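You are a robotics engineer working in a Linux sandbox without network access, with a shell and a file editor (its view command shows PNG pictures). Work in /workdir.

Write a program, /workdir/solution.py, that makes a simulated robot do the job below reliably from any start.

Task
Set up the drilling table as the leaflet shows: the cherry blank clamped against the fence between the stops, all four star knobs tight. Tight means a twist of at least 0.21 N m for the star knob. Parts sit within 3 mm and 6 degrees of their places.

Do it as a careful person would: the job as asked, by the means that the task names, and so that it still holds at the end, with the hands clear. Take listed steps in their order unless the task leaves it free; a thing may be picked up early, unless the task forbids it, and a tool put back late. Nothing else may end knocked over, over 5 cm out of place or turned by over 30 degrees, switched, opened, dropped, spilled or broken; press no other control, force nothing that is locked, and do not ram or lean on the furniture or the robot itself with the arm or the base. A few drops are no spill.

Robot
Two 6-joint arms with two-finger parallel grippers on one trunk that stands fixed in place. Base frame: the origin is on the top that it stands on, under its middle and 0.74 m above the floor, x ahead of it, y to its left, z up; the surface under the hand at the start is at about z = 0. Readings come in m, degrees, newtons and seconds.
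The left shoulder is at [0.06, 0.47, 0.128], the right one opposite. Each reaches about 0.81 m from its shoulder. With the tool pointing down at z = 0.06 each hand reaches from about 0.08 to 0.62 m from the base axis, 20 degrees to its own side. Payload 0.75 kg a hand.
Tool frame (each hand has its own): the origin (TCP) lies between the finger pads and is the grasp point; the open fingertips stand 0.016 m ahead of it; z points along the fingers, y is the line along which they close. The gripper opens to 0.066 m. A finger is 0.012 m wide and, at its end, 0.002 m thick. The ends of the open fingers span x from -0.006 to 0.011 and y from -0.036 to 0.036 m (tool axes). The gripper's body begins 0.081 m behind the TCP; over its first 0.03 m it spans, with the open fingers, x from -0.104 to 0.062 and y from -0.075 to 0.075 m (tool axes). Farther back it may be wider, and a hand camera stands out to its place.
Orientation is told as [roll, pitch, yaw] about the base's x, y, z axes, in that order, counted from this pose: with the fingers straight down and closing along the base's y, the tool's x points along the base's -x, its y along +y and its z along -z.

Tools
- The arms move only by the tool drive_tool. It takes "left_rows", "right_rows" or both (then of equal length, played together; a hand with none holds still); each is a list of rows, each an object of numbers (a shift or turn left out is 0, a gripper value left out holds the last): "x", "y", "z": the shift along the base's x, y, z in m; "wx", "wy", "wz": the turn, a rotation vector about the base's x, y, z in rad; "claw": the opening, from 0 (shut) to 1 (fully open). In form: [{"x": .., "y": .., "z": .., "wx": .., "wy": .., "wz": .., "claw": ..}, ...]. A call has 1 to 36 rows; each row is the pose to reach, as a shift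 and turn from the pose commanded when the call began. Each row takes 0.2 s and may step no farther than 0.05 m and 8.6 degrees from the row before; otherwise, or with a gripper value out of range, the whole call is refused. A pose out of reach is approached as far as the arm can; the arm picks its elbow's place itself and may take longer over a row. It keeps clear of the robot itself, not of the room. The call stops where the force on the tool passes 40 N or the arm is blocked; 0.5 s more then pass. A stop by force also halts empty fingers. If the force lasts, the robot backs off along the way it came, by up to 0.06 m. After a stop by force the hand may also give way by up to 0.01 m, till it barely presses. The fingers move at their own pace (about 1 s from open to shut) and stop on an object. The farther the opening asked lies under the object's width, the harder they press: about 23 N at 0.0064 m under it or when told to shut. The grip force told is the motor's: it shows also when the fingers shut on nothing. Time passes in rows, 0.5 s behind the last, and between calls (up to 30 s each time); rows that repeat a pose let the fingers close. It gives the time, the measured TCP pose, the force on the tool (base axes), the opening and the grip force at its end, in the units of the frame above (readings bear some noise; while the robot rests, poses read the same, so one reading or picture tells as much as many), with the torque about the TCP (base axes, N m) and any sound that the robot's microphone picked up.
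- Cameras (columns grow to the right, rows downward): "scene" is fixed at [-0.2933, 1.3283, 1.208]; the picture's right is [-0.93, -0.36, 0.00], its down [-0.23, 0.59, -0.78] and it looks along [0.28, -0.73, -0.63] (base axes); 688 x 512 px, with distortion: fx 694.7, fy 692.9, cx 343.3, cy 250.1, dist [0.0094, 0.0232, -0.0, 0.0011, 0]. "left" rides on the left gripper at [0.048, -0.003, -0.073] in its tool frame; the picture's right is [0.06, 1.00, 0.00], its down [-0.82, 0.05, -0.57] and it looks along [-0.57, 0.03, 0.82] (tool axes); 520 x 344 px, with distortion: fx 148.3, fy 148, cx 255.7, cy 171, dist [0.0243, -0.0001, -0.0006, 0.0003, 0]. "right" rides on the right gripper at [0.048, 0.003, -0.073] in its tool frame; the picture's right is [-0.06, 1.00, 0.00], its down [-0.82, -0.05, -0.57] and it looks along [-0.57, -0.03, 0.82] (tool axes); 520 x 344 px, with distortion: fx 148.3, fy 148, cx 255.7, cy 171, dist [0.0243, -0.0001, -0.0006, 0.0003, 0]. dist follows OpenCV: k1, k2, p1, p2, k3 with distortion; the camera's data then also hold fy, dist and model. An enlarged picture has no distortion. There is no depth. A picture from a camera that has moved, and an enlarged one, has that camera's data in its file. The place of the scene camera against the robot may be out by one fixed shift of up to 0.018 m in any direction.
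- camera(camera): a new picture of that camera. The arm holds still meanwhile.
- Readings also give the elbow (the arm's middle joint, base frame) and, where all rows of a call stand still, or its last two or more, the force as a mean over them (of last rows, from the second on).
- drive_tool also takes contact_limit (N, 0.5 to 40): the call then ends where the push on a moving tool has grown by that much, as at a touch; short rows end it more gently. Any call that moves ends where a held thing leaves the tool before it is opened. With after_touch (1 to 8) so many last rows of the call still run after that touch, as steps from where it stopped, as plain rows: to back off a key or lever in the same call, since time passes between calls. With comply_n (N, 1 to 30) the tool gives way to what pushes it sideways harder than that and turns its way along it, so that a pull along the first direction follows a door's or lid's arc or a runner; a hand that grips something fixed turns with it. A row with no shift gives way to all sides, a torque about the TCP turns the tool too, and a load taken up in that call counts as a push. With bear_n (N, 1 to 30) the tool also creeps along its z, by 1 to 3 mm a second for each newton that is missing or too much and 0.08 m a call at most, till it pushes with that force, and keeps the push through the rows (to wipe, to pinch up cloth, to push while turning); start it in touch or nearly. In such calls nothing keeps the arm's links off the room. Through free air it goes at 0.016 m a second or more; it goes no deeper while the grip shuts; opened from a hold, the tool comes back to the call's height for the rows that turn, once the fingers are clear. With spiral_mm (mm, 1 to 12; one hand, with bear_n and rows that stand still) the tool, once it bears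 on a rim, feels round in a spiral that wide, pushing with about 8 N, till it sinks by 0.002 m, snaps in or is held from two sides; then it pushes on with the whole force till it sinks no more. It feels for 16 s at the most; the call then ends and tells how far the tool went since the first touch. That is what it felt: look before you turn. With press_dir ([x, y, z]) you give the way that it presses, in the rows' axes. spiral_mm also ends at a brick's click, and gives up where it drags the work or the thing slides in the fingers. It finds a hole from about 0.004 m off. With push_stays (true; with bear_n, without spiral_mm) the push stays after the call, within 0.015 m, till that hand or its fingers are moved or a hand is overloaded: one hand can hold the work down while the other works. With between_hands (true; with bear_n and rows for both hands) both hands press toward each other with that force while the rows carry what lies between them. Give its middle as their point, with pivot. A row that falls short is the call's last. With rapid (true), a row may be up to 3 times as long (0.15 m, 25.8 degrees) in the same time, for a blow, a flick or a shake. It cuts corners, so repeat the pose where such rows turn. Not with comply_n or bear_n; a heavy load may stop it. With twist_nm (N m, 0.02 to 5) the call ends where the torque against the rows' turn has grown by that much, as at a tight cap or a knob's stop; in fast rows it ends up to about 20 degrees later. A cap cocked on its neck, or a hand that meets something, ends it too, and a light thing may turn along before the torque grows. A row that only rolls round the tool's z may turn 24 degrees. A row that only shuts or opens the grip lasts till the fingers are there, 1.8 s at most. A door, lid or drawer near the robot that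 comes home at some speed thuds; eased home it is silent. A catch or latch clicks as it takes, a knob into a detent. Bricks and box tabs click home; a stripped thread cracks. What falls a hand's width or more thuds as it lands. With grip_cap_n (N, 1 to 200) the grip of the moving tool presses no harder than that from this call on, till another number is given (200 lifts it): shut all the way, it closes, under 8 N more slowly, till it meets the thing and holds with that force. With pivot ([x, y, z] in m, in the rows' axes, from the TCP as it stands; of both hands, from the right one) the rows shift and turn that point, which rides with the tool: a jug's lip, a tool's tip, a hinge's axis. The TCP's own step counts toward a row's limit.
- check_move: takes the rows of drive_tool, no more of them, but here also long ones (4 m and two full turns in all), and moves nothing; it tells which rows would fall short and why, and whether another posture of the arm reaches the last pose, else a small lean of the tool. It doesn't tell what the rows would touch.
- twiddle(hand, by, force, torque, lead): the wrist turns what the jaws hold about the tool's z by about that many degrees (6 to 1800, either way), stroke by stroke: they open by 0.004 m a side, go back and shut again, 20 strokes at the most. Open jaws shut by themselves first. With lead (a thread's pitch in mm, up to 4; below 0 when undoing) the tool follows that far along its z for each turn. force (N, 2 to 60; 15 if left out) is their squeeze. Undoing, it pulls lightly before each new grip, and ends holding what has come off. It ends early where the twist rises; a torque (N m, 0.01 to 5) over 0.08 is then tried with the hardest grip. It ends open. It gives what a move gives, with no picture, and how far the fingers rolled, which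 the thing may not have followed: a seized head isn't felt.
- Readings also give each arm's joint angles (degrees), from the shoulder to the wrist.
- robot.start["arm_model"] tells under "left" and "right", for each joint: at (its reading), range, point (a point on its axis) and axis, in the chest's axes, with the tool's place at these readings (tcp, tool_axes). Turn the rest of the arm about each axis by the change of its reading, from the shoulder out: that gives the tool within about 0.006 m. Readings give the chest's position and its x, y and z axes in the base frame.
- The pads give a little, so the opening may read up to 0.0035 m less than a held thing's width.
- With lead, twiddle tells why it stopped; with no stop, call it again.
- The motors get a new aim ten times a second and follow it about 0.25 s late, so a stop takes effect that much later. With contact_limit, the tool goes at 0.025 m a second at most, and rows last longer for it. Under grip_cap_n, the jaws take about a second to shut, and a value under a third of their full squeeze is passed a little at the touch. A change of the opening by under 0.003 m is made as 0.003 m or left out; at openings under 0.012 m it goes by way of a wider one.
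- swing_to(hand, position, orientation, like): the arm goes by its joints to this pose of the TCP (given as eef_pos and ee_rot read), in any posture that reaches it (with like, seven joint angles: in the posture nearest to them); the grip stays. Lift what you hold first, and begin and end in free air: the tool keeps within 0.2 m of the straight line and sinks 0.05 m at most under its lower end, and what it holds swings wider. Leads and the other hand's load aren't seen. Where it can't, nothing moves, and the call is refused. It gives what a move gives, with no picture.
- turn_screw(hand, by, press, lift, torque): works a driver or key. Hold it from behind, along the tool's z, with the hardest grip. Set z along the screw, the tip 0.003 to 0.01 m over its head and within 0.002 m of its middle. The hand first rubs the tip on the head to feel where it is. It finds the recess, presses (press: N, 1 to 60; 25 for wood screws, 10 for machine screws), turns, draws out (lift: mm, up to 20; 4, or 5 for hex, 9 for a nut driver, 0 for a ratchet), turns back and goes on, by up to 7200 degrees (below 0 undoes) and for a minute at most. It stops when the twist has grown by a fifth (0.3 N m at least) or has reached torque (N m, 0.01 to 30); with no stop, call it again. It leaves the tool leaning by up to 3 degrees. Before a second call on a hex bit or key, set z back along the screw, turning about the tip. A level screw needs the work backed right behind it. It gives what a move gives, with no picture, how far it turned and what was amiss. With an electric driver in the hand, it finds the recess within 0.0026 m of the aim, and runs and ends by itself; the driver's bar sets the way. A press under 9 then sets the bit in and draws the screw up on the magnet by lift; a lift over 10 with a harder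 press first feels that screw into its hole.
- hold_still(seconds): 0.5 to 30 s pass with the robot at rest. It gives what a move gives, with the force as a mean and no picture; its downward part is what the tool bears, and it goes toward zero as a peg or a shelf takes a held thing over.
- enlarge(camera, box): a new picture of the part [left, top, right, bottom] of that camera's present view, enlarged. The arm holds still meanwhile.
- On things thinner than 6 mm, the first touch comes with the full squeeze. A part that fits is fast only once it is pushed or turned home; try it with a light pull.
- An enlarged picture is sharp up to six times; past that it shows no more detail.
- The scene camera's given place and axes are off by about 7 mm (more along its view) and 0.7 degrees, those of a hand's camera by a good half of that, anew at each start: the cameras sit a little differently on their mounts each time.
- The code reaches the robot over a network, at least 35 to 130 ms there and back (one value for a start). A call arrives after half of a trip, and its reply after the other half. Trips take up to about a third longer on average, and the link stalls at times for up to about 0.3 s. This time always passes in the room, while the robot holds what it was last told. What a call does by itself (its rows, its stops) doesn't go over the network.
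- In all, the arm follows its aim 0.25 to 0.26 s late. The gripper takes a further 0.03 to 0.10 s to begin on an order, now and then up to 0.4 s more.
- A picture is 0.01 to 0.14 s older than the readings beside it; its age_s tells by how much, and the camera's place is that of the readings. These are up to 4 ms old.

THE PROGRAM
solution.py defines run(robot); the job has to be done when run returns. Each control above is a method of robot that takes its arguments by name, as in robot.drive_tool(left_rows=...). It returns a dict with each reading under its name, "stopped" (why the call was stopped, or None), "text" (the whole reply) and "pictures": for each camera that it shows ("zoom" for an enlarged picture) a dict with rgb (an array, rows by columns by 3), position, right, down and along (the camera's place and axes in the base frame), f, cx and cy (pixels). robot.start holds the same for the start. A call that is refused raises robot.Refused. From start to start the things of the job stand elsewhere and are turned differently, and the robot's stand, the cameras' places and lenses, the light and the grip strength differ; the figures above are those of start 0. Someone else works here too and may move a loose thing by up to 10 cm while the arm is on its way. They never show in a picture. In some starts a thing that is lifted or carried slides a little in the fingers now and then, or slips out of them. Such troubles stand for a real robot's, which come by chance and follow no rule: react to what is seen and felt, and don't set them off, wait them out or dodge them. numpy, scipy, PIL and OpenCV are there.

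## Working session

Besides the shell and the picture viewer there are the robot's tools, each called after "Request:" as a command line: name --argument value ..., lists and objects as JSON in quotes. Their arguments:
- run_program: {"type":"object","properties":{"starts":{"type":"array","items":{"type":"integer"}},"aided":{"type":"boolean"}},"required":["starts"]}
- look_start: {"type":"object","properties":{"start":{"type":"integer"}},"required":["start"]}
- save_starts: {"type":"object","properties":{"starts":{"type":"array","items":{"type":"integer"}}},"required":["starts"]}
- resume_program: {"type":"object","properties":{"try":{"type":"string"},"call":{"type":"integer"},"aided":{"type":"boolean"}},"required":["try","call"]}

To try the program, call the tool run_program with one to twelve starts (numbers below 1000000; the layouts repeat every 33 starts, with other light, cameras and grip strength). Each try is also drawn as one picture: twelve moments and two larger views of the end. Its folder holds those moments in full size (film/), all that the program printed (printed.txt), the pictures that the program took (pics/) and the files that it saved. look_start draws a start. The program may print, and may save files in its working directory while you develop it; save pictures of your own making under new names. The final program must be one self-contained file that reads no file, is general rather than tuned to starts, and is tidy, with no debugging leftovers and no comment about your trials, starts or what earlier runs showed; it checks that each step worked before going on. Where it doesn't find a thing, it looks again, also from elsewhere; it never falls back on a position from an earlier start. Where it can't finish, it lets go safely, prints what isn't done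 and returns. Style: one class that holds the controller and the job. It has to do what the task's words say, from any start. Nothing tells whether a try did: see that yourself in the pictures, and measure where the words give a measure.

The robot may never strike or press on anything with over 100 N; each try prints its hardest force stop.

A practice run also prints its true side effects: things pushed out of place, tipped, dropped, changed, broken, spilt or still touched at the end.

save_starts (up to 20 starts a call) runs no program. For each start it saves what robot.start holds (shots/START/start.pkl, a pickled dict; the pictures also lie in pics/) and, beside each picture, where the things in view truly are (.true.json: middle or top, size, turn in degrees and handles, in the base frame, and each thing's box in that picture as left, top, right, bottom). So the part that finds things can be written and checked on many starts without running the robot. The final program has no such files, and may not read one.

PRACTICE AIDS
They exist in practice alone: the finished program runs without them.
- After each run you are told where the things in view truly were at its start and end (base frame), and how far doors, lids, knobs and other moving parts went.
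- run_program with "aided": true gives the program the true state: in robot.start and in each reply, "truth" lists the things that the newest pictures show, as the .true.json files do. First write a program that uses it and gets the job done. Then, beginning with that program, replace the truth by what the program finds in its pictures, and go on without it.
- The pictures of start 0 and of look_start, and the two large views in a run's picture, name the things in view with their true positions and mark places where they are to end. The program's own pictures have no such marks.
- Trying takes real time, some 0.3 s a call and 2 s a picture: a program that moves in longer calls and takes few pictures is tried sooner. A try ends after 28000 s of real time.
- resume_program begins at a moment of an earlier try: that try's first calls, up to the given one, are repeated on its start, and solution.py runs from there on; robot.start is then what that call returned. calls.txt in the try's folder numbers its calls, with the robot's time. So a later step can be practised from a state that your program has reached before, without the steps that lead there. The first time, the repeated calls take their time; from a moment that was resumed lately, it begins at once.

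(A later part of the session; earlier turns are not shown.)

```bash
cd /workdir && cat src/50_pick*
```

```text
    # ------------------------------------------------------------ choosing grips

    def options(self, model, poses, rise, *without):
        """The arms and grips that can hold a part at any of these poses, each with its effort."""
        others, found = self.things(*without) + ROBOT, []
        for number, grip in enumerate(grips(model)):
            points = hand_points(grip.opening)
            found += [Record(cost=effort(arm, pose @ grip.tool, rise, points, others), key=(arm.name, number), arm=arm,
                             grip=grip, tool=pose @ grip.tool) for arm in self.arms for pose in poses]
        return sorted((option for option in found if option.cost < np.inf), key=lambda option: option.cost)

    def efforts(self, model, poses, rise, *without):
        """For each arm and grip, the least effort with which it holds a part at one of these poses."""
        return {option.key: option.cost for option in self.options(model, poses, rise, *without)[::-1]}

    def resting_places(self, model, lying, *taken):
        """Free places where a part can wait for a new grip: within the reach of both arms, or where it has fallen."""
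        spots = [self.table @ shift(-165 * MM, y * MM) for y in (0, 90, -90)]
        if model is not FENCE and not toppled(lying.pose):
            spots.insert(0, self.table @ shift(-65 * MM, 0, TOP * MM))
        spots += [shift(*carry(part.pose, model.middle)[:2]) for part in taken if toppled(part.pose)]
        yaws = range(0, 360 if toppled(lying.pose) else 360 // model.symmetry, 30)
        others = self.things(*taken) + ROBOT
        return [pose for pose in (spot @ turn(Z, yaw * DEG) @ lying.pose for spot in spots for yaw in yaws)
                if clearance(carry(raised(pose, 20 * MM), model.points), others) > 12 * MM
                and clearance(carry(raised(pose, 5 * MM), model.points), others) > 4 * MM]

    def halts(self, model, ends, *taken):
        """Resting places, each with the effort from there to the seat for every grip that brings the part there.

        A fallen part may rest in any of its ways to lie, and goes on from each to a better one.
        """
        found, ahead = [], ends
        for lying in model.lyings if any(toppled(part.pose) for part in taken) else model.lyings[:1]:
            for pose in self.resting_places(model, lying, *taken):
                rests = self.efforts(model, alike(model, pose), 45 * MM, *taken)
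                onward = 6 + min((rests[key] + ahead[key] for key in rests if key in ahead), default=np.inf)
                found.append(Record(pose=pose, costs={key: cost + onward for key, cost in rests.items()}))
            ahead = {key: cost + AWKWARD for key, cost in ends.items()}
            for halt in found:
                ahead.update({key: cost for key, cost in halt.costs.items() if cost < ahead.get(key, np.inf)})
        return found

    def can_take(self, arm, tool, lift, opening):
        """Whether the arm gets to this pose from above, and back."""
        self.call_on(arm)
        above = withdrawn(tool, lift)
        path = self.route(arm, above)
        dip = path and path_through(arm, line(above, tool, 10 * MM) + line(tool, above, 10 * MM), path[-1])
        return bool(dip) and self.allows(arm, path + dip, opening)

    def plan(self, seat, parts, failed):
        """The easiest way to get one of these parts to the seat, if need be by way of a resting place.

        failed lists the arms and grips that have let the job down; they count as harder.
        """
        model, parts = seat.model, [part for part in parts if not toppled(part.pose)] or parts[:1]
        taken = parts if len(parts) == 1 else []     # a part that is sure to be taken is in the way of nothing
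        ends = {key: 1.5 * cost for key, cost in self.efforts(model, seat.poses, seat.entry + 6 * MM, *taken).items()}
        takes = [(part, take) for part in parts for take in self.options(model, alike(model, part.pose), 45 * MM, part)]

        def plans():
            for part, take in takes:
                cost = take.cost + take.grip.cost
                cost += sum((take.key[0] == key[0]) + 2 * (take.key == key) for key in failed)
                direct = ends.get(take.key, np.inf) + AWKWARD * toppled(part.pose)
                yield Record(cost=cost + direct, part=part, take=take, via=None)
                for halt in halts:
                    yield Record(cost=cost + halt.costs.get(take.key, np.inf), part=part, take=take, via=halt.pose)

        halts, refused = [], []
        for limit in (AWKWARD, 1000):
            for plan in sorted(plans(), key=lambda each: each.cost):
                take = plan.take
                if plan.cost < limit and not among(take, refused):
                    if self.can_take(take.arm, take.tool, headroom(plan.part, take.tool), take.grip.opening):
                        return plan
                    refused.append(take)
            if takes and not halts:
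                halts = self.halts(model, ends, *taken)
        return None

    # ------------------------------------------------------------ picking up

    def views_of(self, arm, model, pose):
        """A wide and a close view of a part; where the table is near, it places the hand first."""
        wide = self.picture(arm)
        views = [wide, self.close_up(arm, wide, carry(pose, model.corners))]
        if covers(TABLE, self.table, pose[:3, 3]):
            self.sight_table(arm, views)
        return views

    def examine(self, arm, part, doubt=doubt_of((4, 4, 2), (1.5, 1.5, 4))):
        """Measures a part from close by; tells whether it is there."""
        fit = identify(self.views_of(arm, part.model, part.pose), part.model, part.pose, doubt, self.things(part))
        if fit.share > 0.4:
            part.pose = fit.pose
        return fit.share > 0.4

    def recognise(self, arm, part):
        """Finds from close by how a part lies that may have fallen over; tells whether it is there."""
        model, others = part.model, self.things(part)
        views = self.views_of(arm, model, part.pose)
        hide(views[0], views[0].masks + others)
        middle, reach = carry(part.pose, model.middle), int(model.radius / CELL) + 24
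        cell = ((middle - GROUND[0, 0]) / CELL).astype(int)
        ground = ground_with(others)[max(cell[0] - reach, 0):cell[0] + reach, max(cell[1] - reach, 0):cell[1] + reach]
        poses = [pose for lying in model.lyings for _, pose in spot(views[:1], model, lying, ground, others, 2)
                 if norm((carry(pose, model.middle) - middle)[:2]) < 15 * MM + model.radius / 2]
        fits = [identify(views, model, pose, doubt_of((4, 4, spread), (spread, spread, 6)), others)
                for pose in [part.pose] + poses for spread in (2, 9)]
        fits = [fit for fit in fits if fit.share > 0.48 and fit.count >= 30 and self.is_new(part, fit.pose)]
        if fits:
            part.pose = likeliest(views[0], model, fits, others).pose
        return bool(fits)

    def look_over(self, part, look):
        """Looks at a part from above, if need be from several sides; tells whether that found it."""
        middle, points = carry(part.pose, part.model.middle), hand_points(FULL_OPENING)
        others, stations = self.things() + ROBOT, []
        for arm in self.arms:
            bearing = np.arctan2(*(middle - arm.shoulder)[1::-1])
            for yaw in bearing + np.array([0, -60, 60]) * DEG:
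                ways = []
                for back, tilt, height in product((0.03, 0.08), (5, 25, -20), (0.075, 0.1, 0.13)):
                    tool = tool_pose(carry(flat(*middle[:2], yaw, middle[2]), (-back, 0, height)), yaw, tilt * DEG)
                    if clearance(carry(tool, points), others) > 15 * MM:
                        cost = effort(arm, tool, 0, points, others) + 40 * (height + back) + 2 * (arm is not self.busy)
                        ways.append((cost, arm, tool))
                stations += sorted(ways, key=lambda way: way[0])[:1]
        stations = sorted((way for way in stations if way[0] < np.inf), key=lambda way: way[0])
        return any(self.travel(arm, tool, opening=FULL_OPENING) and look(arm, part) for _, arm, tool in stations[:2])

    def find_again(self, part):
        """Looks for a part that may have slipped or tipped: first where it was, then all over the bench."""
        if not self.look_over(part, self.recognise):
            self.survey(part.model)

    def check_grip(self, arm):
        """Measures how the part lies in the fingers; tells whether it is still there."""
        part = arm.held
        if abs(arm.opening - arm.width) > 7 * MM:
            return False
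        views = self.views_of(arm, part.model, self.held_pose(arm))
        tool = self.pose(arm)
        fits = []
        for doubt in (doubt_of((3, 1, 3), (1.5, 6, 2)), doubt_of((7, 1, 7), (2, 16, 3))):
            if not fits or fits[0].share < 0.5:
                fits.append(match(views, [(part.model, tool @ arm.grip)], tool @ shift(*PAD - 6 * MM * Z), doubt,
                                  self.things(part), 0.65))
        fit = max(fits, key=lambda each: each.share - 0.1 * (each is not fits[0]))
        if fit.share > 0.2:
            arm.grip = inverse(tool) @ fit.move @ tool @ arm.grip
        return fit.share > 0.2

    def pick(self, plan):
        """Goes to the part, looks at it again and lifts it; tells whether the hand holds it."""
        part, arm, grip, lift = plan.part, plan.take.arm, plan.take.grip, headroom(plan.part, plan.take.tool)
        if not self.travel(arm, withdrawn(plan.take.tool, lift), opening=grip.opening):
            return False
        if not self.examine(arm, part):
            self.survey(part.model)
            return False
        tool = nearest([pose @ grip.tool for pose in alike(part.model, part.pose)], plan.take.tool)
        change = gap(plan.take.tool, tool)
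        if norm(change[:3]) > 12 * MM or norm(change[3:]) > 12 * DEG:
            return False
        self.settle(arm, withdrawn(tool, lift - 14 * MM), 1.5 * MM)
        self.straight(arm, tool, 6 * MM)
        if norm(gap(self.pose(arm), tool)[:3]) > 2.5 * MM:
            self.straight(arm, tool, touching=True)
        if norm(gap(self.pose(arm), tool)[:3]) < 6 * MM:
            self.claw(arm, 0.0)
            arm.held, arm.width, arm.grip, arm.source = part, grip.width, inverse(grip.tool), tool @ inverse(grip.tool)
            if abs(arm.opening - grip.width) < 7 * MM:
                self.straight(arm, withdrawn(tool, 35 * MM))
                if self.check_grip(arm):
                    return True
                if abs(arm.opening - grip.width) < 7 * MM:
                    self.straight(arm, tool)
            arm.held, part.pose = None, arm.source
            self.claw(arm, grip.opening)
        self.straight(arm, withdrawn(tool, lift))
        self.find_again(part)
        return False

    # ------------------------------------------------------------ putting down

    def held_pose(self, arm):
        return self.pose(arm) @ arm.grip

    def approach(self, arm, seat):
        """Carries the held part to just above the seat, by sight; gives the pose that it is to sink to."""
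        points, others = hand_points(arm.width + 10 * MM), self.things(arm.held)
        goal = min(seat.poses,
                   key=lambda pose: effort(arm, pose @ inverse(arm.grip), seat.entry + 6 * MM, points, others))
        if not self.travel(arm, raised(goal, seat.entry + 9 * MM) @ inverse(arm.grip)):
            return None
        for _ in range(2):
            if not self.check_grip(arm):
                return None
            self.settle(arm, raised(goal, seat.entry + 4 * MM) @ inverse(arm.grip), 0.9 * MM)
        return goal

    def height(self, arm, goal):
        return gap(goal, self.held_pose(arm))[2]

    def lower(self, arm, goal, level):
        """Lowers the held part, in steps too short to press hard, to this height; tells whether it got there."""
        left, stalls = self.height(arm, goal), 0
        while left > level + 0.5 * MM and stalls < (1 if left < level + 2.5 * MM else 2):
            step = 4.5 * MM if level else np.clip(left - 10 * MM, 4.5 * MM, 10 * MM)
            aim = raised(goal, max(left - step, level - 3 * MM))
            if not self.straight(arm, aim @ inverse(arm.grip), step / 2, touching=True):
                return False
            before, left = left, self.height(arm, goal)
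            stalls = stalls + 1 if before - left < 1.2 * MM else 0
        return left < level + 2.5 * MM

    def feel(self, arm, goal, size):
        """Slides the held part round a spiral while it rests lightly, so that it drops into its fit."""
        centre, twist = raised(goal, self.height(arm, goal) - 2 * MM), min(size / arm.held.model.radius, 3 * DEG)
        poses = []
        for angle in np.linspace(0, 6 * np.pi, 29):
            swell = min(angle / (3 * np.pi), 1, 6 - angle / np.pi)
            sway = np.array([size * np.cos(angle), size * np.sin(angle), twist * np.sin(1.6 * angle)])
            poses.append(slid(centre, *swell * sway))
        self.follow(arm, [pose @ inverse(arm.grip) for pose in poses], touching=True)

    def sink(self, arm, seat, goal):
        """Brings the held part through the mouth of its seat and home; tells whether it is seen to sit there."""
        for attempt in range(7):
            aim = slid(goal, *0.6 * MM * np.sqrt(attempt) * np.array([np.cos(2.4 * attempt), np.sin(2.4 * attempt)]))
            for level in [seat.entry - 5 * MM] * int(10 * MM < seat.entry < self.height(arm, goal) + 5 * MM) + [0]:
                if not self.lower(arm, aim, level):
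                    self.feel(arm, aim, (2.0 + 0.3 * attempt) * MM)
                    self.lower(arm, aim, level)
                if not self.check_grip(arm):
                    return False
                tilt = lean(inverse(goal) @ self.held_pose(arm))
                if self.height(arm, goal) > level + seat.slack or tilt > 4 * DEG:
                    break
            else:
                return True
            clear = min(self.height(arm, goal) + 4 * MM + tilt * arm.held.model.radius, seat.entry + 6 * MM)
            self.straight(arm, raised(self.pose(arm), max(clear - self.height(arm, goal), 3 * MM)), touching=True)
            self.settle(arm, raised(aim, clear) @ inverse(arm.grip), 1.2 * MM, touching=clear < seat.entry + 3 * MM)
        return False

    def let_go(self, arm):
        """Opens the fingers and draws them off the part."""
        part, tool = arm.held, self.pose(arm)
        part.pose, arm.held = tool @ arm.grip, None
        self.claw(arm, max(arm.width, arm.opening) + (16 if part.model is KNOB else 9) * MM)
        self.straight(arm, withdrawn(tool, headroom(part, tool)))

    def put_back(self, arm):
        """Sets down by touch alone whatever the fingers still hold, where it came from."""
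        if arm.opening > 4 * MM and self.travel(arm, raised(arm.source, 30 * MM) @ inverse(arm.grip)):
            self.lower(arm, arm.source, 0)
        self.let_go(arm)

    def deliver(self, plan, seat):
        """Takes a part to the seat, or to the plan's resting place; tells whether all went as planned."""
        part, arm = plan.part, plan.take.arm
        if not self.pick(plan):
            return False
        seat = seat if plan.via is None else make_seat(part.model, plan.via)
        goal = self.approach(arm, seat)
        sunk = goal is not None and self.sink(arm, seat, goal)
        lost = arm.opening < 4 * MM
        if sunk:
            self.let_go(arm)
        else:
            self.put_back(arm)
        if lost:
            self.survey(part.model)
        elif toppled(part.pose) or not self.examine(arm, part):
            self.find_again(part)
        return sunk and (plan.via is not None or sits(part, seat))

    def install(self, seat):
        """Fits one of the loose parts into the seat; gives that part."""
        failed, searches = [], 0
        for _ in range(18):
            parts = [part for part in self.parts if part.model is seat.model and not part.fitted]
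            for part in parts:
                if sits(part, seat):
                    part.fitted = True
                    return part
            on_table = [part for part in parts if covers(TABLE, self.table, carry(part.pose, part.model.middle))]
            plan = self.plan(seat, on_table or parts, failed)
            if plan is None:
                searches += 1
                if searches > 3:
                    break
                self.survey(seat.model)
            elif not self.deliver(plan, seat):
                failed.append(plan.take.key)
        raise RuntimeError(f"the {seat.model.name} is not in its place")
```

```bash
cd /workdir && cat src/60_knob* && cat src/30_arm*
```

```text
    # ------------------------------------------------------------ tightening

    def choose_stroke(self, knob, seat):
        """The arm, its pose at the knob, and how far it can swing round the knob to either side."""
        others, points, strokes = self.things(knob) + ROBOT, hand_points(KNOB_OPENING), []
        middle = carry(seat, 15 * MM * Z)
        for arm in self.arms:
            bearing = np.arctan2(*(middle - arm.shoulder)[1::-1])
            for tilt in np.array([0, 12, 18, 24, 30, 36, 42]) * DEG:
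                tool, worst = tool_pose(middle, bearing, tilt) @ shift(z=-8 * MM), 0.0
                for swing in np.arange(0, 61 if tilt else 121, 15):
                    worst = max(worst, *(effort(arm, turn(Z, side * swing * DEG, middle) @ tool, 4 * MM, points, others)
                                         for side in (-1, 1)))
                    if swing and swing % 30 == 0 and worst < np.inf:
                        strokes.append(Record(cost=worst + 180 / swing, arm=arm, tool=tool, swing=swing * DEG))
        return min(strokes, key=lambda stroke: stroke.cost, default=None)

    def twist(self, arm, axis, angle, stride, torque):
        """Turns the gripped knob clockwise about an axis in the tool's frame, till it resists with this torque."""
        tool = self.pose(arm)
        poses = [raised(turn(Z, -step, carry(tool, axis)), -PITCH * step / (2 * np.pi)) @ tool
                 for step in np.linspace(0, angle, int(angle / stride) + 2)[1:]]
        return self.follow(arm, poses, touching=True, twist_nm=torque)

    def screw(self, knob, seat):
        """Turns a knob down its stud, stroke by stroke, and tightens it; tells whether it is down and tight."""
        stroke = self.choose_stroke(knob, seat)
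        if stroke is None or not self.travel(stroke.arm, withdrawn(stroke.tool, 40 * MM), opening=KNOB_OPENING):
            return False
        arm, middle, notch = stroke.arm, seat[:3, 3], 2 * np.pi / KNOB.symmetry
        if not self.examine(arm, knob):
            return False
        self.settle(arm, withdrawn(stroke.tool, 25 * MM), 1.2 * MM)
        self.straight(arm, stroke.tool, 6 * MM)
        axis = carry(inverse(stroke.tool), middle)
        phase, seated, tight = heading(knob.pose @ inverse(stroke.tool @ DOWN)) + notch / 2, False, False
        for _ in range(60):
            reach = min(stroke.swing + 10 * DEG, notch / 2 + 10 * DEG if seated else np.inf)
            now, start = heading(self.pose(arm) @ inverse(stroke.tool)), reach - (reach - phase) % notch
            angles = np.linspace(now, start, int(abs(start - now) / (7.5 * DEG)) + 2)
            tools = [turn(Z, angle, middle) @ stroke.tool for angle in angles]
            self.follow(arm, tools[1:])
            if norm(gap(self.pose(arm), tools[-1])[:3] * (1, 1, 0.4)) > 1.6 * MM:
                self.settle(arm, tools[-1], 1.4 * MM)
            self.claw(arm, 0.0)
            width = arm.opening
            if not 26 * MM < width < 41 * MM:
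                break
            if seated:
                tight = not self.twist(arm, axis, 22 * DEG, 1.2 * DEG, TIGHT) or arm.opening > width + 0.8 * MM
                seated = False
            else:
                seated = not self.twist(arm, axis, start + stroke.swing, 6 * DEG, TIGHT / 2)
            phase, held = heading(self.pose(arm) @ inverse(stroke.tool)), arm.opening > 26 * MM
            self.claw(arm, KNOB_OPENING)
            if tight or not held:
                break
        self.straight(arm, withdrawn(self.pose(arm), 35 * MM), opening=KNOB_OPENING)
        return self.examine(arm, knob) and tight and held and gap(seat, knob.pose)[2] < 4.5 * MM

    def fit_knob(self, x, y, z):
        seat = self.table @ shift(x * MM, y * MM, z * MM)
        start = make_seat(KNOB, raised(seat, THREAD), entry=6.3, slack=4.3)
        start.poses = [start.poses[0] @ turn(Z, angle * DEG) for angle in range(0, 360, 15)]
        knob = self.install(start)
        if not any(self.screw(knob, seat) for _ in range(3)):
            raise RuntimeError("a star knob is not tight")

    # ------------------------------------------------------------ sliding the blank home

    def push(self, part, start, distance, opening):
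        """Pushes a part with the fingertips along the x axis of start, which lies on its side; gives the arm."""
        others, points, ways = self.things(part) + ROBOT, hand_points(opening), []
        for arm in self.arms:
            for yaw, tilt in [(0, tilt) for tilt in range(0, 49, 6)] + [(180, -tilt) for tilt in range(0, 49, 6)]:
                tool = tool_pose((0, 0, 7 * MM), yaw * DEG, tilt * DEG) @ shift(*-PAD)
                edge = carry(tool, finger_model(opening).points)
                tool = start @ shift(-edge[edge[:, 2] < part.model.top * MM, 0].max()) @ tool
                poses = [shift(*start[:3, 0] * step) @ tool for step in (-7 * MM, distance)]
                ways.append((max(effort(arm, pose, 25 * MM, points, others) for pose in poses), arm, tool))
        cost, arm, tool = min(ways, key=lambda way: way[0])
        way = start[:3, 0]
        behind = shift(*-way * 7 * MM) @ tool
        if cost == np.inf or not self.travel(arm, raised(behind, 30 * MM), opening=opening):
            raise RuntimeError(f"the {part.model.name} is out of reach")
        self.sight_table(arm, [self.picture(arm)])
        self.settle(arm, raised(behind, 18 * MM), 1.5 * MM)
        self.straight(arm, behind, 6 * MM)
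        done = -7 * MM
        while done < distance - 0.5 * MM:
            before = done
            self.straight(arm, shift(*way * min(done + 4 * MM, distance + 1 * MM)) @ tool, 2 * MM, touching=True)
            done = gap(tool, self.pose(arm))[:3] @ way
            if done - before < 0.8 * MM:
                break
        back = shift(*-way * 6 * MM) @ self.pose(arm)
        self.follow(arm, line(self.pose(arm), back, 3 * MM) + line(back, raised(back, 40 * MM), 10 * MM))
        part.pose = shift(*way * max(done, 0)) @ part.pose
        return arm

    def blank_home(self):
        """Where the blank belongs: against the fence, midway between the stops."""
        fence = self.fitted(FENCE)[0].pose
        sideways = np.mean([carry(inverse(fence), stop.pose[:3, 3])[1] for stop in self.fitted(STOP)])
        return fence @ shift(-FENCE.corners[:, 0].max() - BLANK.corners[:, 0].max(), sideways)

    def lies_home(self, blank):
        miss = inverse(self.blank_home()) @ blank.pose
        return miss[0, 3] - abs(wrap(heading(miss), np.pi)) * BLANK.corners[:, 1].max() > -2 * MM

    def slide_home(self, blank):
        """Pushes the blank in between the stops till it is seen to lie against the fence."""
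        home, (half_x, half_y, _) = self.blank_home(), BLANK.corners.max(0)
        for _ in range(4):
            short = -(inverse(home) @ blank.pose)[0, 3]
            arm = self.push(blank, home @ shift(-short - half_x), short + 3 * MM, FULL_OPENING)
            for pose in (blank.pose, *(blank.pose @ turn(Z, yaw * DEG) for yaw in (-4, 4))):
                blank.pose = pose
                if self.examine(arm, blank):
                    break
            else:
                self.look_over(blank, self.examine)
            if self.lies_home(blank):
                return
            miss = inverse(home) @ blank.pose
            skew = wrap(heading(miss), np.pi)
            if abs(skew) > 1.2 * DEG:     # a corner has caught on a stop
                side = np.sign(skew)
                end = home @ flat(*miss[:2, 3], skew) @ flat(-4 * MM, side * half_y, -side * np.pi / 2)
                self.examine(self.push(blank, end, max(side * miss[1, 3], 0) + 1.5 * MM, 0.0), blank)
        raise RuntimeError("the blank does not lie against the fence")

    # ------------------------------------------------------------ the leaflet's steps

    def seat(self, model, x, y, z, entry):
        return make_seat(model, self.table @ shift(x * MM, y * MM, z * MM), entry)

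    def fitted(self, model):
        return [part for part in self.parts if part.model is model and part.fitted]

    def prepare(self):
        for arm in self.arms:
            if not (self.find_table(arm) and self.calibrate(arm)):
                raise RuntimeError("the drilling table was not found")
        self.survey()

    def fit_insert(self):
        self.install(self.seat(INSERT, 20, 0, TOP - 18, 18))

    def fit_fence(self):
        seat = self.seat(FENCE, REAR, 0, TOP, REAR_TIP - TOP)
        self.install(seat).pose = seat.poses[0]

    def tighten_fence(self):
        for y in both(TRACK):
            self.fit_knob(REAR, y, TOP + FENCE.top)
        play_on_studs = doubt_of((0.6, 0.6, 0.02), (0.01, 0.01, 0.4))
        self.examine(self.busy, self.fitted(FENCE)[0], play_on_studs)
        self.landmarks = self.fitted(FENCE)

    def fit_stops(self):
        for y in both(PIN):
            self.install(make_seat(STOP, self.fitted(FENCE)[0].pose @ shift(y=y * MM), FENCE.top))

    def fit_blank(self):
        """The blank is set down ahead of the stops, where the fingers have room, and slid from there."""
        self.slide_home(self.install(make_seat(BLANK, self.blank_home() @ shift(-27 * MM))))

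    def fit_risers(self):
        for y in both(TRACK):
            self.install(self.seat(RISER, FRONT, y, TOP - 5, FRONT_TIP - TOP + 5))

    def fit_clamps(self):
        for y in both(TRACK):
            self.install(self.seat(CLAMP, FRONT, y, TOP + BLANK.top, FRONT_TIP - TOP - BLANK.top))

    def tighten_clamps(self):
        blank = self.fitted(BLANK)[0]
        if self.look_over(blank, self.examine) and not self.lies_home(blank):
            self.slide_home(blank)
        for y in both(TRACK):
            self.fit_knob(FRONT, y, TOP + BLANK.top + CLAMP.top)

    def check_result(self):
        blank = self.fitted(BLANK)[0]
        if not (self.look_over(blank, self.examine) and self.lies_home(blank)):
            raise RuntimeError("the clamped blank is not seen to lie against the fence")

    def stand_down(self):
        """Sets down whatever is still held and takes the hands away."""
        for arm in self.arms:
            if arm.held:
                self.put_back(arm)
        if self.busy:
            self.send(self.busy, [self.busy.command], max(self.busy.opening, KNOB_OPENING))
            self.park(self.busy)

    def work(self):
        steps = {"find the table and the parts": self.prepare, "fit the backer insert": self.fit_insert,
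                 "fit the fence": self.fit_fence, "tighten the fence's knobs": self.tighten_fence,
                 "fit the stops": self.fit_stops, "lay the blank against the fence": self.fit_blank,
                 "fit the risers": self.fit_risers, "fit the hold-down arms": self.fit_clamps,
                 "tighten the arms' knobs": self.tighten_clamps, "check the result": self.check_result}
        try:
            for name in list(steps):
                steps[name]()
                del steps[name]
            print("The drilling table is set up.")
        except (RuntimeError, ValueError, cv2.error, self.robot.Refused) as trouble:
            print(f"Stopped: {trouble}. Not done: {'; '.join(steps)}.")
        self.stand_down()


def run(robot):
    DrillingTableJob(robot).work()


# ---------------------------------------------------------------- the arms

MOVING = [0, 1, 3, 4, 5, 6]     # the third of the seven listed joints is fixed
HAND_LENGTH, LONGEST = 0.2, 0.599
FULL_OPENING = 0.066
KNOB_OPENING = 0.05
PITCH, THREAD = 1.25 * MM, 7 * MM     # the studs' pitch, and how far a knob travels on its thread
TIGHT = 0.3                           # N m, with a margin over the 0.21 that is asked for
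SAFE_HEIGHT = 0.112             # above the highest thing on the table
AWKWARD = 15                    # an effort from which on it pays to look for an easier way
POSTS = np.array([[0.0, 0.0], [0.06, 0.47], [0.06, -0.47]])     # the robot's mast and the pedestals of its arms
PAD = np.array([2.7, 0.0, 16.0]) * MM     # the middle of the fingertips, in the tool's frame


def read_pose(readings, hand):
    pose = shift(*readings[hand + "_eef_pos"])
    pose[:3, :3] = Rotation.from_euler("xyz", readings[hand + "_ee_rot"], degrees=True).as_matrix()
    return pose @ DOWN


def camera_pose(picture):
    pose = shift(*picture["position"])
    pose[:3, :3] = Rotation.from_matrix(np.c_[picture["right"], picture["down"], picture["along"]]).as_matrix()
    return pose


def make_arm(start, hand):
    """An arm's geometry and state.

    errors holds the offsets of its joints, of its camera and of its base, which calibration finds;
    command holds the joint angles that it was last told, as far as its moves have shown them.
    """
    model, chest = start["arm_model"][hand], np.array(start["chest position"])
    tool = shift(*(model["tcp"] + chest))
    tool[:3, :3] = Rotation.from_matrix(np.transpose(model["tool_axes"])).as_matrix()
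    points, zero = np.array(model["point"])[MOVING] + chest, np.radians(model["at"])[MOVING]
    doubt = block_diag(doubt_of(1.5 * DEG / MM, (4, 3, 2)), doubt_of(0.5, 0.3), doubt_of((25, 25, 4), (0.5, 0.5, 4)))
    return Record(name=hand, side=np.sign(points[1, 1]), shoulder=points[1], points=points, zero=zero, tool=tool,
                  axes=unit(np.array(model["axis"])[MOVING]), limits=np.radians(model["range"])[MOVING],
                  mount=inverse(read_pose(start, hand)) @ camera_pose(start["pictures"][hand]),
                  errors=np.zeros(18), doubt=doubt, trim=np.zeros(6), balance=np.ones(3),
                  joints=zero, command=zero, moves=0, opening=FULL_OPENING, held=None, grip=None)


def forward(arm, joints):
    """The tool's pose as it reads at these joint angles, and its rates of shift and turn with each."""
    pose, axes, points = np.eye(4), [], []
    for axis, point, angle in zip(arm.axes, arm.points, joints - arm.zero):
        axes.append(pose[:3, :3] @ axis)
        points.append(carry(pose, point))
        pose = pose @ turn(axis, angle, point)
    pose = pose @ arm.tool
    return pose, np.hstack([np.cross(axes, pose[:3, 3] - points), axes]).T


def backward(arm, pose, joints=None):
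    """The joint angles at which the tool reads this pose, or None."""
    wrist = carry(pose, -HAND_LENGTH * Z) - arm.shoulder
    if joints is None:
        joints, now = arm.zero.copy(), arm.points[4] - arm.shoulder
        joints[0] += arm.axes[0, 2] * wrap(np.arctan2(wrist[1], wrist[0]) - np.arctan2(now[1], now[0]))
        joints[5] += np.sign(arm.axes[5, 2]) * heading(pose @ inverse(forward(arm, joints)[0]))
        joints[5] = wrap(joints[5])
    for _ in range(20):
        reached, rates = forward(arm, joints)
        miss = gap(reached, pose)
        if norm(miss) < 3e-5:
            return joints
        step = np.linalg.solve(rates.T @ rates + 1e-7 * np.eye(6), rates.T @ miss)
        joints = joints + step / max(1.0, np.abs(step).max() / 0.5)
        joints[2] = max(joints[2], 13 * DEG)
    return None


def true_pose(arm, joints):
    """Where the tool truly is at these joint angles, as far as calibration knows."""
    return moved(from_vector(arm.errors[12:]) @ forward(arm, joints + arm.errors[:6])[0], arm.trim)


def joints_for(arm, pose, near=None):
    """The joint angles that truly put the tool at this pose, or None."""
    pose = inverse(from_vector(arm.errors[12:])) @ moved(pose, -arm.trim)
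    if norm(carry(pose, -HAND_LENGTH * Z) - arm.shoulder) > LONGEST + 5 * MM:
        return None
    joints = backward(arm, pose, None if near is None else near + arm.errors[:6])
    return None if joints is None else joints - arm.errors[:6]


def error_rates(arm):
    """How the tool's pose, as its camera sees it, changes with the arm's errors (in the tool's axes)."""
    pose, rates = forward(arm, arm.joints + arm.errors[:6])
    lever = np.block([[np.eye(3), np.cross(np.eye(3), pose[:3, 3]).T], [np.zeros((3, 3)), np.eye(3)]])
    axes = block_diag(pose[:3, :3].T, pose[:3, :3].T)
    return np.hstack([axes @ rates, np.eye(6), axes @ lever])


def play(arm, joints):
    """The middle and the half width of the slack within which friction holds each joint behind its command."""
    axis, outward = arm.axes[1], np.cross(arm.axes[1], Z)
    upper = turn(axis, joints[1] - arm.zero[1], arm.shoulder)
    elbow = carry(upper, arm.points[2])
    wrist = carry(upper @ turn(axis, joints[2] - arm.zero[2], arm.points[2]), arm.points[4])
    hand = forward(arm, np.r_[arm.zero[0], joints[1:]])[0][:3, 2] * HAND_LENGTH
    upper_arm, forearm, hand = np.array([elbow - arm.shoulder, wrist - elbow, hand]) @ outward
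    mass = arm.held.model.mass if arm.held else 0
    load = mass * np.array([0, upper_arm + forearm + hand, forearm + hand, 0, hand, 0])
    sag = np.array([0, 3.2 * upper_arm + 2.7 * forearm + 0.6 * hand, 1.45 * forearm + 0.6 * hand, 0, 1.3 * hand, 0])
    half = np.array([0.14, 0.35 + 1.67 * abs(upper_arm + forearm), 0.39, 0.10, 0.14, 0.16])
    return -(sag + 2.4 * load) * DEG, (half + np.abs(load) * (0, 1.7, 0.7, 0, 0.5, 0)) * DEG


def lead(arm, path):
    """The commands that take the joints through a list of angles, each ahead by what its friction holds back.

    They end in the middle of the slack, where the arm rests without creeping.
    """
    commands, anchor, ways = [], arm.joints, np.zeros(6)
    for joints in path:
        middle, half = play(arm, joints)
        moving = np.abs(joints - anchor) > 0.04 * DEG
        ways, anchor = np.where(moving, np.sign(joints - anchor), ways), np.where(moving, joints, anchor)
        if not commands:
            commands.append(arm.joints + middle + 0.8 * ways * half)
        commands.append(joints + middle + ways * half)
    return commands + commands[-1:] * 4 + [path[-1] + middle]


def short_steps(arm, start, aim):
    """Joint angles that lead to the aim in steps that are each short enough for one row."""
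    step = gap(forward(arm, start)[0], forward(arm, aim)[0])
    count = int(max(norm(step[:3]) / 0.035, norm(step[3:]) / (8 * DEG))) + 1
    stages = np.linspace(start, aim, count + 1)
    return [aim] if count == 1 else [joints for pair in zip(stages, stages[1:]) for joints in short_steps(arm, *pair)]


def rows_for(arm, commands, opening):
    """These joint angles as the rows of a move."""
    start = forward(arm, arm.command)[0]
    claw = {} if opening is None else {"claw": float(np.clip(opening / FULL_OPENING, 0, 1))}
    steps = [gap(start, forward(arm, command)[0]).tolist() for command in commands]
    return {arm.name + "_rows": [dict(zip(("x", "y", "z", "wx", "wy", "wz"), step), **claw) for step in steps]}


def path_through(arm, poses, joints):
    """The joint angles for poses that lie close together, beginning near these; None if one is out of reach."""
    path = []
    for pose in poses:
        joints = joints_for(arm, pose, joints)
        if joints is None:
            return None
        path.append(joints)
    return path


def stretch(arm, pose):
    """How far the wrist lies from the shoulder at this pose of the tool."""
    return norm(carry(inverse(from_vector(arm.errors[12:])) @ pose, -HAND_LENGTH * Z) - arm.shoulder)


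def hand_points(opening, grip=None, model=None):
    """Points all over the gripper, and over what it holds, in the tool's frame."""
    points = [(x, y, z) for x in np.linspace(-104, 62, 7) for y in np.linspace(-75, 75, 6) for z in (-81, -130)]
    for up in (0, 5, 11, 18, 26, 36, 46, 58, 75):
        for x in np.linspace(-2.2 - 0.355 * up, 7.7 + 0.2 * up, 3 + up // 15):
            for y in (0.1 * up, 2.1 + 0.44 * up):
                points += [(x, side * (opening / MM / 2 + y), 16.1 - up) for side in (-1, 1)]
    points = np.array(points) * MM
    return np.vstack([points, carry(grip, model.points[::12])]) if model else points


def aloft(arm, pose, points, retreat=0.0):
    """The pose, raised till these points clear all low things, and drawn back into the arm's reach."""
    pose = raised(pose, max(SAFE_HEIGHT - carry(pose, points)[:, 2].min(), 0))
    outward = (carry(pose, -HAND_LENGTH * Z) - arm.shoulder) * (1, 1, 0)
    pose = shift(*-unit(outward) * np.clip(norm(outward) - 0.3, 0, retreat)) @ pose
    while stretch(arm, pose) > LONGEST - 6 * MM:
        pose = shift(*-unit(outward) * 2 * MM) @ pose
    return pose


def grips(model):
    """The ways to hold a part: the tool's pose in the part's frame, and the width between the fingers."""
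    for lying in model.lyings:
        for yaw, width, x, tip, *extra in lying.grips:
            depth = (lying.top - tip) / 2 * MM
            opening = KNOB_OPENING if model is KNOB else min((width + 14) * MM, FULL_OPENING)
            for tilt in np.arange(-48, 49, 6) * DEG:
                tool = tool_pose((x * MM, 0, tip * MM + depth), yaw * DEG, tilt) @ shift(*(depth * Z - PAD))
                yield Record(tool=inverse(lying.pose) @ tool, width=width * MM, opening=opening, cost=sum(extra))


def headroom(part, tool):
    """How far the tool has to draw back from this pose to be well clear of the part."""
    return carry(part.pose, part.model.points)[:, 2].max() - carry(tool, PAD)[2] + 22 * MM


def alike(model, pose):
    """The poses in which a part looks just the same. Either face of a plain block on its edge may be its top."""
    poses = [pose @ turn(Z, 2 * np.pi * step / model.symmetry) for step in range(model.symmetry)]
    if len(model.solids) == 1 and toppled(pose):
        poses += [each @ turn(Y, np.pi, model.middle) for each in poses]
    return poses


def withdrawn(pose, distance):
    """The tool moved up by this much along the faces that it grips; beside the robot's posts, along its fingers."""
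    if np.linalg.norm(POSTS - pose[:2, 3], axis=1).min() < 0.16:
        return pose @ shift(z=distance / min(pose[2, 2], -0.5))
    return shift(*unit(Z - pose[2, 1] * pose[:3, 1]) * distance) @ pose


def effort(arm, pose, rise, points, others):
    """How awkward it is to have the tool at this pose, and so much above it; infinite where it cannot be."""
    slant = np.pi - lean(pose)
    far = max(stretch(arm, pose), stretch(arm, withdrawn(pose, rise))) if slant < 58.5 * DEG else np.inf
    if far > LONGEST - 6 * MM:
        return np.inf
    links = np.linspace(arm.shoulder, carry(pose, -HAND_LENGTH * Z), 20)
    points, beside_mast = carry(pose, points), np.linalg.norm(links[:, :2], axis=1).min()
    room = min(clearance(points, others), points[:, 2].min() + 2 * MM, (beside_mast - 0.07) / 6)
    joints = joints_for(arm, pose) if room > -3 * MM else None
    if joints is None:
        return np.inf
    spare = np.min([joints - arm.limits[:, 0], arm.limits[:, 1] - joints])
    if spare < 4 * DEG:
        return np.inf
    strains = np.array([(far - 0.54) / 0.018, (6 * MM - room) / (2.5 * MM), (22 * DEG - joints[4]) / (5 * DEG)])
    posture = slant / (10 * DEG) + abs(joints[5]) / (120 * DEG) + max(1 - spare / (20 * DEG), 0)
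    return posture + np.sum(strains.clip(0) ** 2)
```

```bash
cd /workdir && cat dev/sum.sh dev/tr.sh dev/ed.py dev/x8.py dev/harness.py dev/trace.py dev/resume.py dev/lint.py; ls runs | tail -30
```

```text
#!/bin/sh
for d in "$@"; do printf "%s: feel %s tq %s | " $d $(grep -a -c "feel " /workdir/runs/$d/trace.txt) $(grep -a -c "torque grew" /workdir/runs/$d/trace.txt); echo; grep -a -E "EVENT|survey|plan .*none|(pick|sink|deliver|screw|examine|check_grip|approach|find_fingers|find_table|calibrate) [0-9-]+ (False|None)|put_back|travel [0-9-]+ False|drilling table 0\.[0-5]|restore|right_up" /workdir/runs/$d/trace.txt | grep -a -v -E "torque grew|survey 4[0-9]-.*'fence', 'blank', 'block', 'block', 'arm', 'arm', 'insert', 'riser', 'riser', 'knob', 'knob', 'knob', 'knob'" | sed -e 's/stopped in row [0-9]* ([a-z]* hand): //; s/; the commanded pose is now the measured one//; s/^ */  /' | tr -d "'," | cut -c1-130; done
#!/bin/sh
# tr.sh RUN lo hi : trace lines between calls
awk -v lo=$2 -v hi=$3 '{n=$2+0; if (n>=lo && n<=hi) print}' /workdir/runs/$1/trace.txt | sed -e 's/stopped in row [0-9]* ([a-z]* hand): //; s/; the commanded pose is now the measured one//; s/^ *//' | cut -c1-130 | grep -a -v -E "${4:-^$}"
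def sub(path, old, new, count=1):
    path='/workdir/src/'+path; s=open(path).read()
    assert old in s, (path, old[:60])
    open(path,'w').write(s.replace(old,new,count))
def between(path, a, b, new):
    path='/workdir/src/'+path; s=open(path).read(); i=s.index(a); j=s.index(b,i) if b else len(s)
    open(path,'w').write(s[:i]+new+s[j:])
def experiment(robot):
    job=DrillingTableJob(robot); instrument(job,robot)
    job.work()

Unfinished=RuntimeError; STAND=ROBOT[0][0]

# ---- development harness
import pickle, time, traceback, io, base64, zlib
def _models(): return {k:v for k,v in globals().items() if isinstance(v,Record) and hasattr(v,'solids')}
def snap(job):
    ids={id(v):k for k,v in dict(_models(),Record=Record).items()}; f=io.BytesIO(); p=pickle.Pickler(f); p.persistent_id=lambda o:ids.get(id(o))
    p.dump({k:v for k,v in vars(job).items() if k not in ('robot','readings','quiet') and not callable(v)}); return f.getvalue()
def restore(robot):
    job=object.__new__(DrillingTableJob); u=pickle.Unpickler(io.BytesIO(zlib.decompress(base64.b64decode(STATE)))); u.persistent_load=dict(_models(),Record=Record).get
    vars(job).update(u.load()); job.robot=robot; job.readings=robot.start; return job
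class Spy:
    def __init__(s, robot):
        s.robot=robot; s.Refused=robot.Refused; s.start=robot.start; s.log=[('start',{},s.strip(robot.start))]; s.job=None; s.snaps={}
    def strip(s,r):
        r=dict(r); r['pictures']={k:{a:b for a,b in v.items() if a!='rgb'} for k,v in r.get('pictures',{}).items()}; return r
    def __getattr__(s,name):
        f=getattr(s.robot,name)
        def g(**k):
            if s.job: s.snaps[len(s.log)-1]=snap(s.job)
            try: r=f(**k)
            except s.Refused as e:
                s.log.append((name,k,{'refused':str(e)})); raise
            s.log.append((name,k,s.strip(r))); return r
        return g
    def save(s):
        if s.job: s.snaps[len(s.log)-1]=snap(s.job)
        pickle.dump(s.log,open('log.pkl','wb')); open('snaps.z','wb').write(zlib.compress(pickle.dumps(s.snaps)))
def run(robot):
    spy=Spy(robot); t=time.process_time()
    try: experiment(spy)
    except Exception as e: print(type(e).__name__,e) if isinstance(e,Unfinished) else traceback.print_exc()
    finally: spy.save(); print('cpu %.0f calls %d'%(time.process_time()-t,len(spy.log)))
OUT=open('trace.txt','w')
def T(*a): print(*a,file=OUT,flush=True)
def v6(g): return ' '.join('%.1f'%x for x in np.asarray(g)/np.r_[[MM]*3,[DEG]*3])
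def instrument(job,spy):
    spy.job=job
    g=globals(); m0=g['match']; depth=[0]
    def match(views,bodies,frame,doubt,others=(),*a,**k):
        f=m0(views,bodies,frame,doubt,others,*a,**k)
        if not getattr(job,'quiet',0): T(' '*depth[0]+'m',len(spy.log)-1,getattr(bodies[0][0],'name','fingers'),'%.2f'%f.share,f.count,v6(to_vector(inverse(frame)@f.move@frame)))
        return f
    g['match']=match; i0=g['identify']; last=[None]
    def identify(*a,**k): last[0]=i0(*a,**k); return last[0]
    g['identify']=identify
    def wrap_(name,quiet=False,post=None):
        if not hasattr(job,name): return
        f=getattr(job,name)
        def w(*a,**k):
            n=len(spy.log); job.quiet=getattr(job,'quiet',0)+quiet; depth[0]+=1
            try: r=f(*a,**k)
            finally: job.quiet-=quiet; depth[0]-=1
            if not job.quiet: T(' '*depth[0]+name,'%d-%d'%(n,len(spy.log)-1),post(r,*a,**k) if post else r if isinstance(r,(bool,np.bool_,type(None))) else '..')
            return r
        setattr(job,name,w)
    s0=job.send
    def send(arm,*a,**k):
        r=s0(arm,*a,**k); R=job.readings
        if R['stopped'] or R.get('heard') or not r: T(' '*depth[0]+'EVENT',len(spy.log)-1,arm.name,R['stopped'],R.get('heard'),[k for k in R if 'reach' in k],'held',arm.held and arm.held.model.name,v6(to_vector(job.pose(arm)))[:20])
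        return r
    job.send=send
    def tb(p): return v6(to_vector(inverse(job.table)@p))
    def mv(r,arm,goal,*a,**k):
        R=job.readings; goal=goal[-1] if isinstance(goal,list) else goal
        return '%s %s z%.1f err %s F %s'%(r,arm.name[0],goal[2,3]/MM,v6(gap(goal,job.pose(arm))),np.round(R[arm.name+'_force']).astype(int).tolist())
    def pl(r,seat,*a):
        if r is None: return 'none'
        t=r.take.tool
        return '%s cost %.1f %s at %s slant %.0f via %s'%(seat.model.name,r.cost,r.take.arm.name,(t[:3,3]/MM).round().tolist(),np.degrees(np.arccos(-t[2,2]*0.999999)),None if r.via is None else ((r.via[:3,3]/MM).round().tolist(),round(lean(r.via)/DEG)))
    for n in ('find_fingers','find_table','calibrate','park'): wrap_(n,True)
    wrap_('survey',True,lambda r,*a,**k:[p.model.name.split()[-1]+('@%.0f'%(lean(p.pose)/DEG) if lean(p.pose)>8*DEG else '') for p in job.parts if not p.fitted])
    wrap_('examine',True,lambda r,arm,p,*a,**k:'%s %s %.2f %s'%(r,p.model.name,last[0].share,tb(p.pose)))
    wrap_('recognise',True,lambda r,arm,p:'%s %s lean %.0f at %s'%(r,p.model.name,lean(p.pose)/DEG,(carry(p.pose,p.model.middle)/MM).round()))
    wrap_('follow',post=mv); wrap_('travel',post=mv); wrap_('plan',post=pl)
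    wrap_('claw',post=lambda r,arm,o:'%.1f -> %.1f %s N'%(o/MM,arm.opening/MM,job.readings[arm.name+'_finger_force']))
    wrap_('check_grip',post=lambda r,arm,*a,**k:'%s %s'%(r,tb(job.held_pose(arm))))
    wrap_('lower',post=lambda r,arm,goal,level:'%s level %.1f miss %s'%(r,level/MM,v6(gap(goal,job.held_pose(arm)))))
    wrap_('twist',post=lambda r,arm,axis,angle,stride,tq:'%s %.0f by %.1f tq %.2f now %.1f M %s op %.1f'%(r,angle/DEG,stride/DEG,tq,heading(job.pose(arm)@DOWN)/DEG,job.readings[arm.name+'_moment'],arm.opening/MM))
    wrap_('choose_stroke',post=lambda r,*a:r and '%s cost %.1f swing %.0f slant %.0f'%(r.arm.name,r.cost,r.swing/DEG,np.degrees(np.arccos(-r.tool[2,2]*0.999999))))
    wrap_('install',post=lambda r,seat:'INSTALLED %s %s'%(r.model.name,tb(r.pose)))
    for n in ('pick','approach','sink','feel','let_go','put_back','deliver','screw','push','slide_home','look_over','lies_home','find_again'): wrap_(n)
    wrap_('allows',post=lambda r,arm,path,o:'%s %s'%(r,v6(to_vector(true_pose(arm,path[-1])))))
import sys,os,pickle,zlib,base64
d='/workdir/runs/'+sys.argv[1]
s=pickle.loads(zlib.decompress(open(d+'/snaps.z','rb').read()))[int(sys.argv[2])]
open('/workdir/dev/state.py','w').write('STATE=%r\n'%base64.b64encode(zlib.compress(s)))
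import ast,collections,builtins
s=open('/workdir/solution.py').read(); t=ast.parse(s)
import sys
if len(sys.argv)>1:
  for n in ast.walk(t):
    if isinstance(n,ast.Compare) and any(isinstance(o,(ast.In,ast.NotIn,ast.Eq,ast.NotEq)) for o in n.ops): print(n.lineno,ast.unparse(n))
    if isinstance(n,ast.Call) and (getattr(n.func,'id','') in('sorted','max','min') and len(n.args)==1 or getattr(n.func,'attr','')=='sort') and not any(k.arg=='key' for k in n.keywords): print(n.lineno,ast.unparse(n)[:100])
used=collections.Counter([n.id for n in ast.walk(t) if isinstance(n,ast.Name) and isinstance(n.ctx,ast.Load)]+[n.attr for n in ast.walk(t) if isinstance(n,ast.Attribute)])
stored={n.id for n in ast.walk(t) if isinstance(n,ast.Name) and isinstance(n.ctx,ast.Store)}|{n.name for n in ast.walk(t) if isinstance(n,(ast.FunctionDef,ast.ClassDef))}|{n.arg for n in ast.walk(t) if isinstance(n,ast.arg)}|{(a.asname or a.name) for n in ast.walk(t) if isinstance(n,(ast.Import,ast.ImportFrom)) for a in n.names}|{n.name for n in ast.walk(t) if isinstance(n,ast.ExceptHandler)}
print('unused',[n for n in stored if not used[n]])
print('undefined',{n.id for n in ast.walk(t) if isinstance(n,ast.Name) and n.id not in stored and not hasattr(builtins,n.id)})
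for f in ast.walk(t):
    if isinstance(f,ast.FunctionDef):
        L={n.id for n in ast.walk(f) if isinstance(n,ast.Name) and isinstance(n.ctx,ast.Load)}
        S={n.id for n in ast.walk(f) if isinstance(n,ast.Name) and isinstance(n.ctx,ast.Store)}|{a.arg for a in f.args.args}
        u=S-L-{'_','self'}
        if u: print(f.name,u)
print(len(s.splitlines()),'lines; longest',max(map(len,s.splitlines())))
031_start3
031_start4
031_start5
031_start8
032_start0
032_start18
032_start2
032_start4
032_start8
032_start9
033_start75
033_start84
033_start88
033_start89
033_start90
033_start91
033_start92
033_start94
033_start95
033_start98
034_start100
034_start102
034_start104
034_start109
034_start110
034_start112
034_start115
034_start118
034_start120
034_start126
```

```bash
cd /workdir && ls runs/033_start75 && cat runs/033_start75/printed.txt | head -40; grep -a -n -E "INSTALLED|slide_home|push|lies_home|examine .*(blank|fence|stop)" runs/033_start75/trace.txt | cut -c1-150
```

```text
calls.txt
film
film.png
log.pkl
pics
printed.txt
snaps.z
solution.py
trace.txt
The drilling table is set up.
cpu 164 calls 1026
85:install 82-142 INSTALLED backer insert 20.0 -0.6 12.8 0.3 -2.3 0.2
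89:   examine 145-146 True maple fence 0.96 -163.4 -16.4 0.1 -1.8 -0.1 175.7
135:  examine 181-182 True maple fence 0.77 70.3 1.1 29.9 0.1 0.3 0.0
137:install 143-182 INSTALLED maple fence 70.3 1.1 29.9 0.1 0.3 0.0
174:install 183-211 INSTALLED star knob 69.8 -70.2 83.1 -0.7 -1.6 135.1
322:install 313-341 INSTALLED star knob 69.5 69.4 82.4 0.7 0.0 134.9
435:examine 450-451 True maple fence 0.90 70.6 0.1 30.0 -0.0 -0.0 -0.0
440:   examine 455-456 True stop block 0.76 -294.6 152.1 -1.1 -0.1 -0.0 129.1
481:  examine 488-489 True stop block 0.79 70.9 -134.7 30.2 0.1 0.2 0.4
483:install 452-489 INSTALLED stop block 70.9 -134.7 30.2 0.1 0.2 0.4
488:   examine 493-494 True stop block 0.80 -15.6 439.4 -0.2 0.1 0.3 108.1
527:  examine 524-525 True stop block 0.85 70.4 136.5 29.9 0.1 0.4 0.1
529:install 490-525 INSTALLED stop block 70.4 136.5 29.9 0.1 0.4 0.1
533:   examine 528-529 True cherry blank 0.95 -81.7 258.1 0.2 0.1 0.0 99.9
558:  examine 549-550 True cherry blank 0.94 -164.4 90.2 0.1 0.2 0.2 -179.9
564:   examine 554-555 True cherry blank 0.93 -165.6 89.2 -0.5 0.2 -0.2 -179.9
593:  examine 576-577 True cherry blank 0.86 -2.6 0.5 30.0 -0.2 -0.1 -0.2
595:install 526-577 INSTALLED cherry blank -2.6 0.5 30.0 -0.2 -0.1 -0.2
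614: push 578-595 ..
615: examine 596-597 True cherry blank 0.79 23.4 3.1 29.7 -0.2 -0.5 -0.2
616: lies_home 598-597 True
617:slide_home 578-597 None
664:install 598-634 INSTALLED walnut riser -44.8 -70.2 25.1 0.1 0.1 0.1
716:install 635-674 INSTALLED walnut riser -44.1 69.8 25.3 0.0 0.2 179.7
762:install 675-709 INSTALLED hold-down arm -45.5 -70.4 47.6 0.1 -0.5 -0.1
847:install 710-777 INSTALLED hold-down arm -45.1 70.2 47.9 -0.4 -0.1 0.2
849: examine 779-780 True cherry blank 0.87 23.3 2.6 29.4 -0.2 -0.0 -0.2
851:lies_home 781-780 True
891:install 781-813 INSTALLED star knob -45.9 -71.1 74.8 -1.2 -1.8 89.2
1009:install 893-932 INSTALLED star knob -45.7 68.3 74.3 -0.2 2.0 150.1
1086: examine 1022-1023 True cherry blank 0.86 23.2 2.8 29.5 -0.2 0.1 -0.1
1088:lies_home 1024-1023 True
```

```bash
cd /workdir && for d in runs/033_* runs/034_*; do echo -n "$d: "; grep -a -E "examine .*blank" $d/trace.txt | tail -1 | awk '{printf "%s %s %s yaw %s | ", $7,$8,$9,$12}'; grep -a -E "INSTALLED stop" $d/trace.txt | awk '{printf "stop %s %s | ", $6,$7}'; grep -a -E "examine .*fence" $d/trace.txt | tail -1 | awk '{printf "fence %s %s\n", $7,$8}'; done
```

```text
runs/033_start75: 23.2 2.8 29.5 yaw -0.1 | stop 70.9 -134.7 | stop 70.4 136.5 | fence 70.6 0.1
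runs/033_start84: 21.9 0.6 29.6 yaw 180.0 | stop 70.4 -136.0 | stop 68.6 135.1 | fence 69.4 -0.7
runs/033_start88: 22.2 0.8 29.4 yaw 180.0 | stop 69.7 -134.7 | stop 69.1 136.8 | fence 69.5 0.9
runs/033_start89: 23.3 1.3 29.3 yaw 179.9 | stop 71.0 -134.9 | stop 69.8 136.2 | fence 70.6 0.2
runs/033_start90: 22.6 -1.6 29.4 yaw 179.9 | stop 70.4 -135.1 | stop 70.1 135.6 | fence 70.2 0.1
runs/033_start91: 22.9 -0.6 29.4 yaw -0.2 | stop 70.0 -136.0 | stop 69.9 136.2 | fence 70.1 0.3
runs/033_start92: 22.9 -1.1 29.6 yaw 0.4 | stop 70.8 -135.0 | stop 70.7 136.6 | fence 70.5 0.8
runs/033_start94: 23.4 0.6 29.5 yaw 179.9 | stop 71.2 -136.0 | stop 70.3 135.5 | fence 70.7 0.0
runs/033_start95: 22.2 0.7 29.5 yaw -0.2 | stop 68.8 -135.9 | stop 69.9 135.7 | fence 69.6 -0.0
runs/033_start98: 23.4 -1.6 29.2 yaw -180.0 | stop 71.2 -136.9 | stop 69.4 134.5 | fence 70.5 -0.4
runs/034_start100: 23.6 0.2 29.2 yaw 179.9 | stop 71.6 -136.5 | stop 70.1 135.2 | fence 70.9 -0.9
runs/034_start102: 23.4 -1.3 29.5 yaw -179.9 | stop 71.4 -136.0 | stop 70.3 134.9 | fence 70.5 -0.4
runs/034_start104: 23.2 -0.5 29.4 yaw 180.0 | stop 71.3 -136.9 | stop 69.8 135.5 | fence 70.6 -0.6
runs/034_start109: 22.6 2.0 29.5 yaw -179.4 | stop 72.2 -135.2 | stop 68.0 137.1 | fence 70.0 0.9
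runs/034_start110: 23.4 -1.0 29.4 yaw 179.9 | stop 70.8 -135.7 | stop 70.0 134.4 | fence 70.5 -0.7
runs/034_start112: 22.9 1.2 29.4 yaw 179.8 | stop 69.5 -136.4 | stop 69.6 134.9 | fence 70.1 -0.0
runs/034_start115: 23.4 -1.2 29.7 yaw 179.9 | stop 70.4 -136.6 | stop 71.0 135.4 | fence 70.9 -0.9
runs/034_start118: 22.5 0.7 29.4 yaw -0.6 | stop 68.6 -135.8 | stop 71.3 135.4 | fence 69.8 -0.0
runs/034_start120: 22.9 1.0 29.5 yaw -0.0 | stop 70.2 -135.1 | stop 70.8 135.6 | fence 70.1 0.1
runs/034_start126: 22.8 2.0 29.6 yaw 0.3 | stop 71.6 -134.8 | stop 69.0 136.7 | fence 70.3 0.6
```

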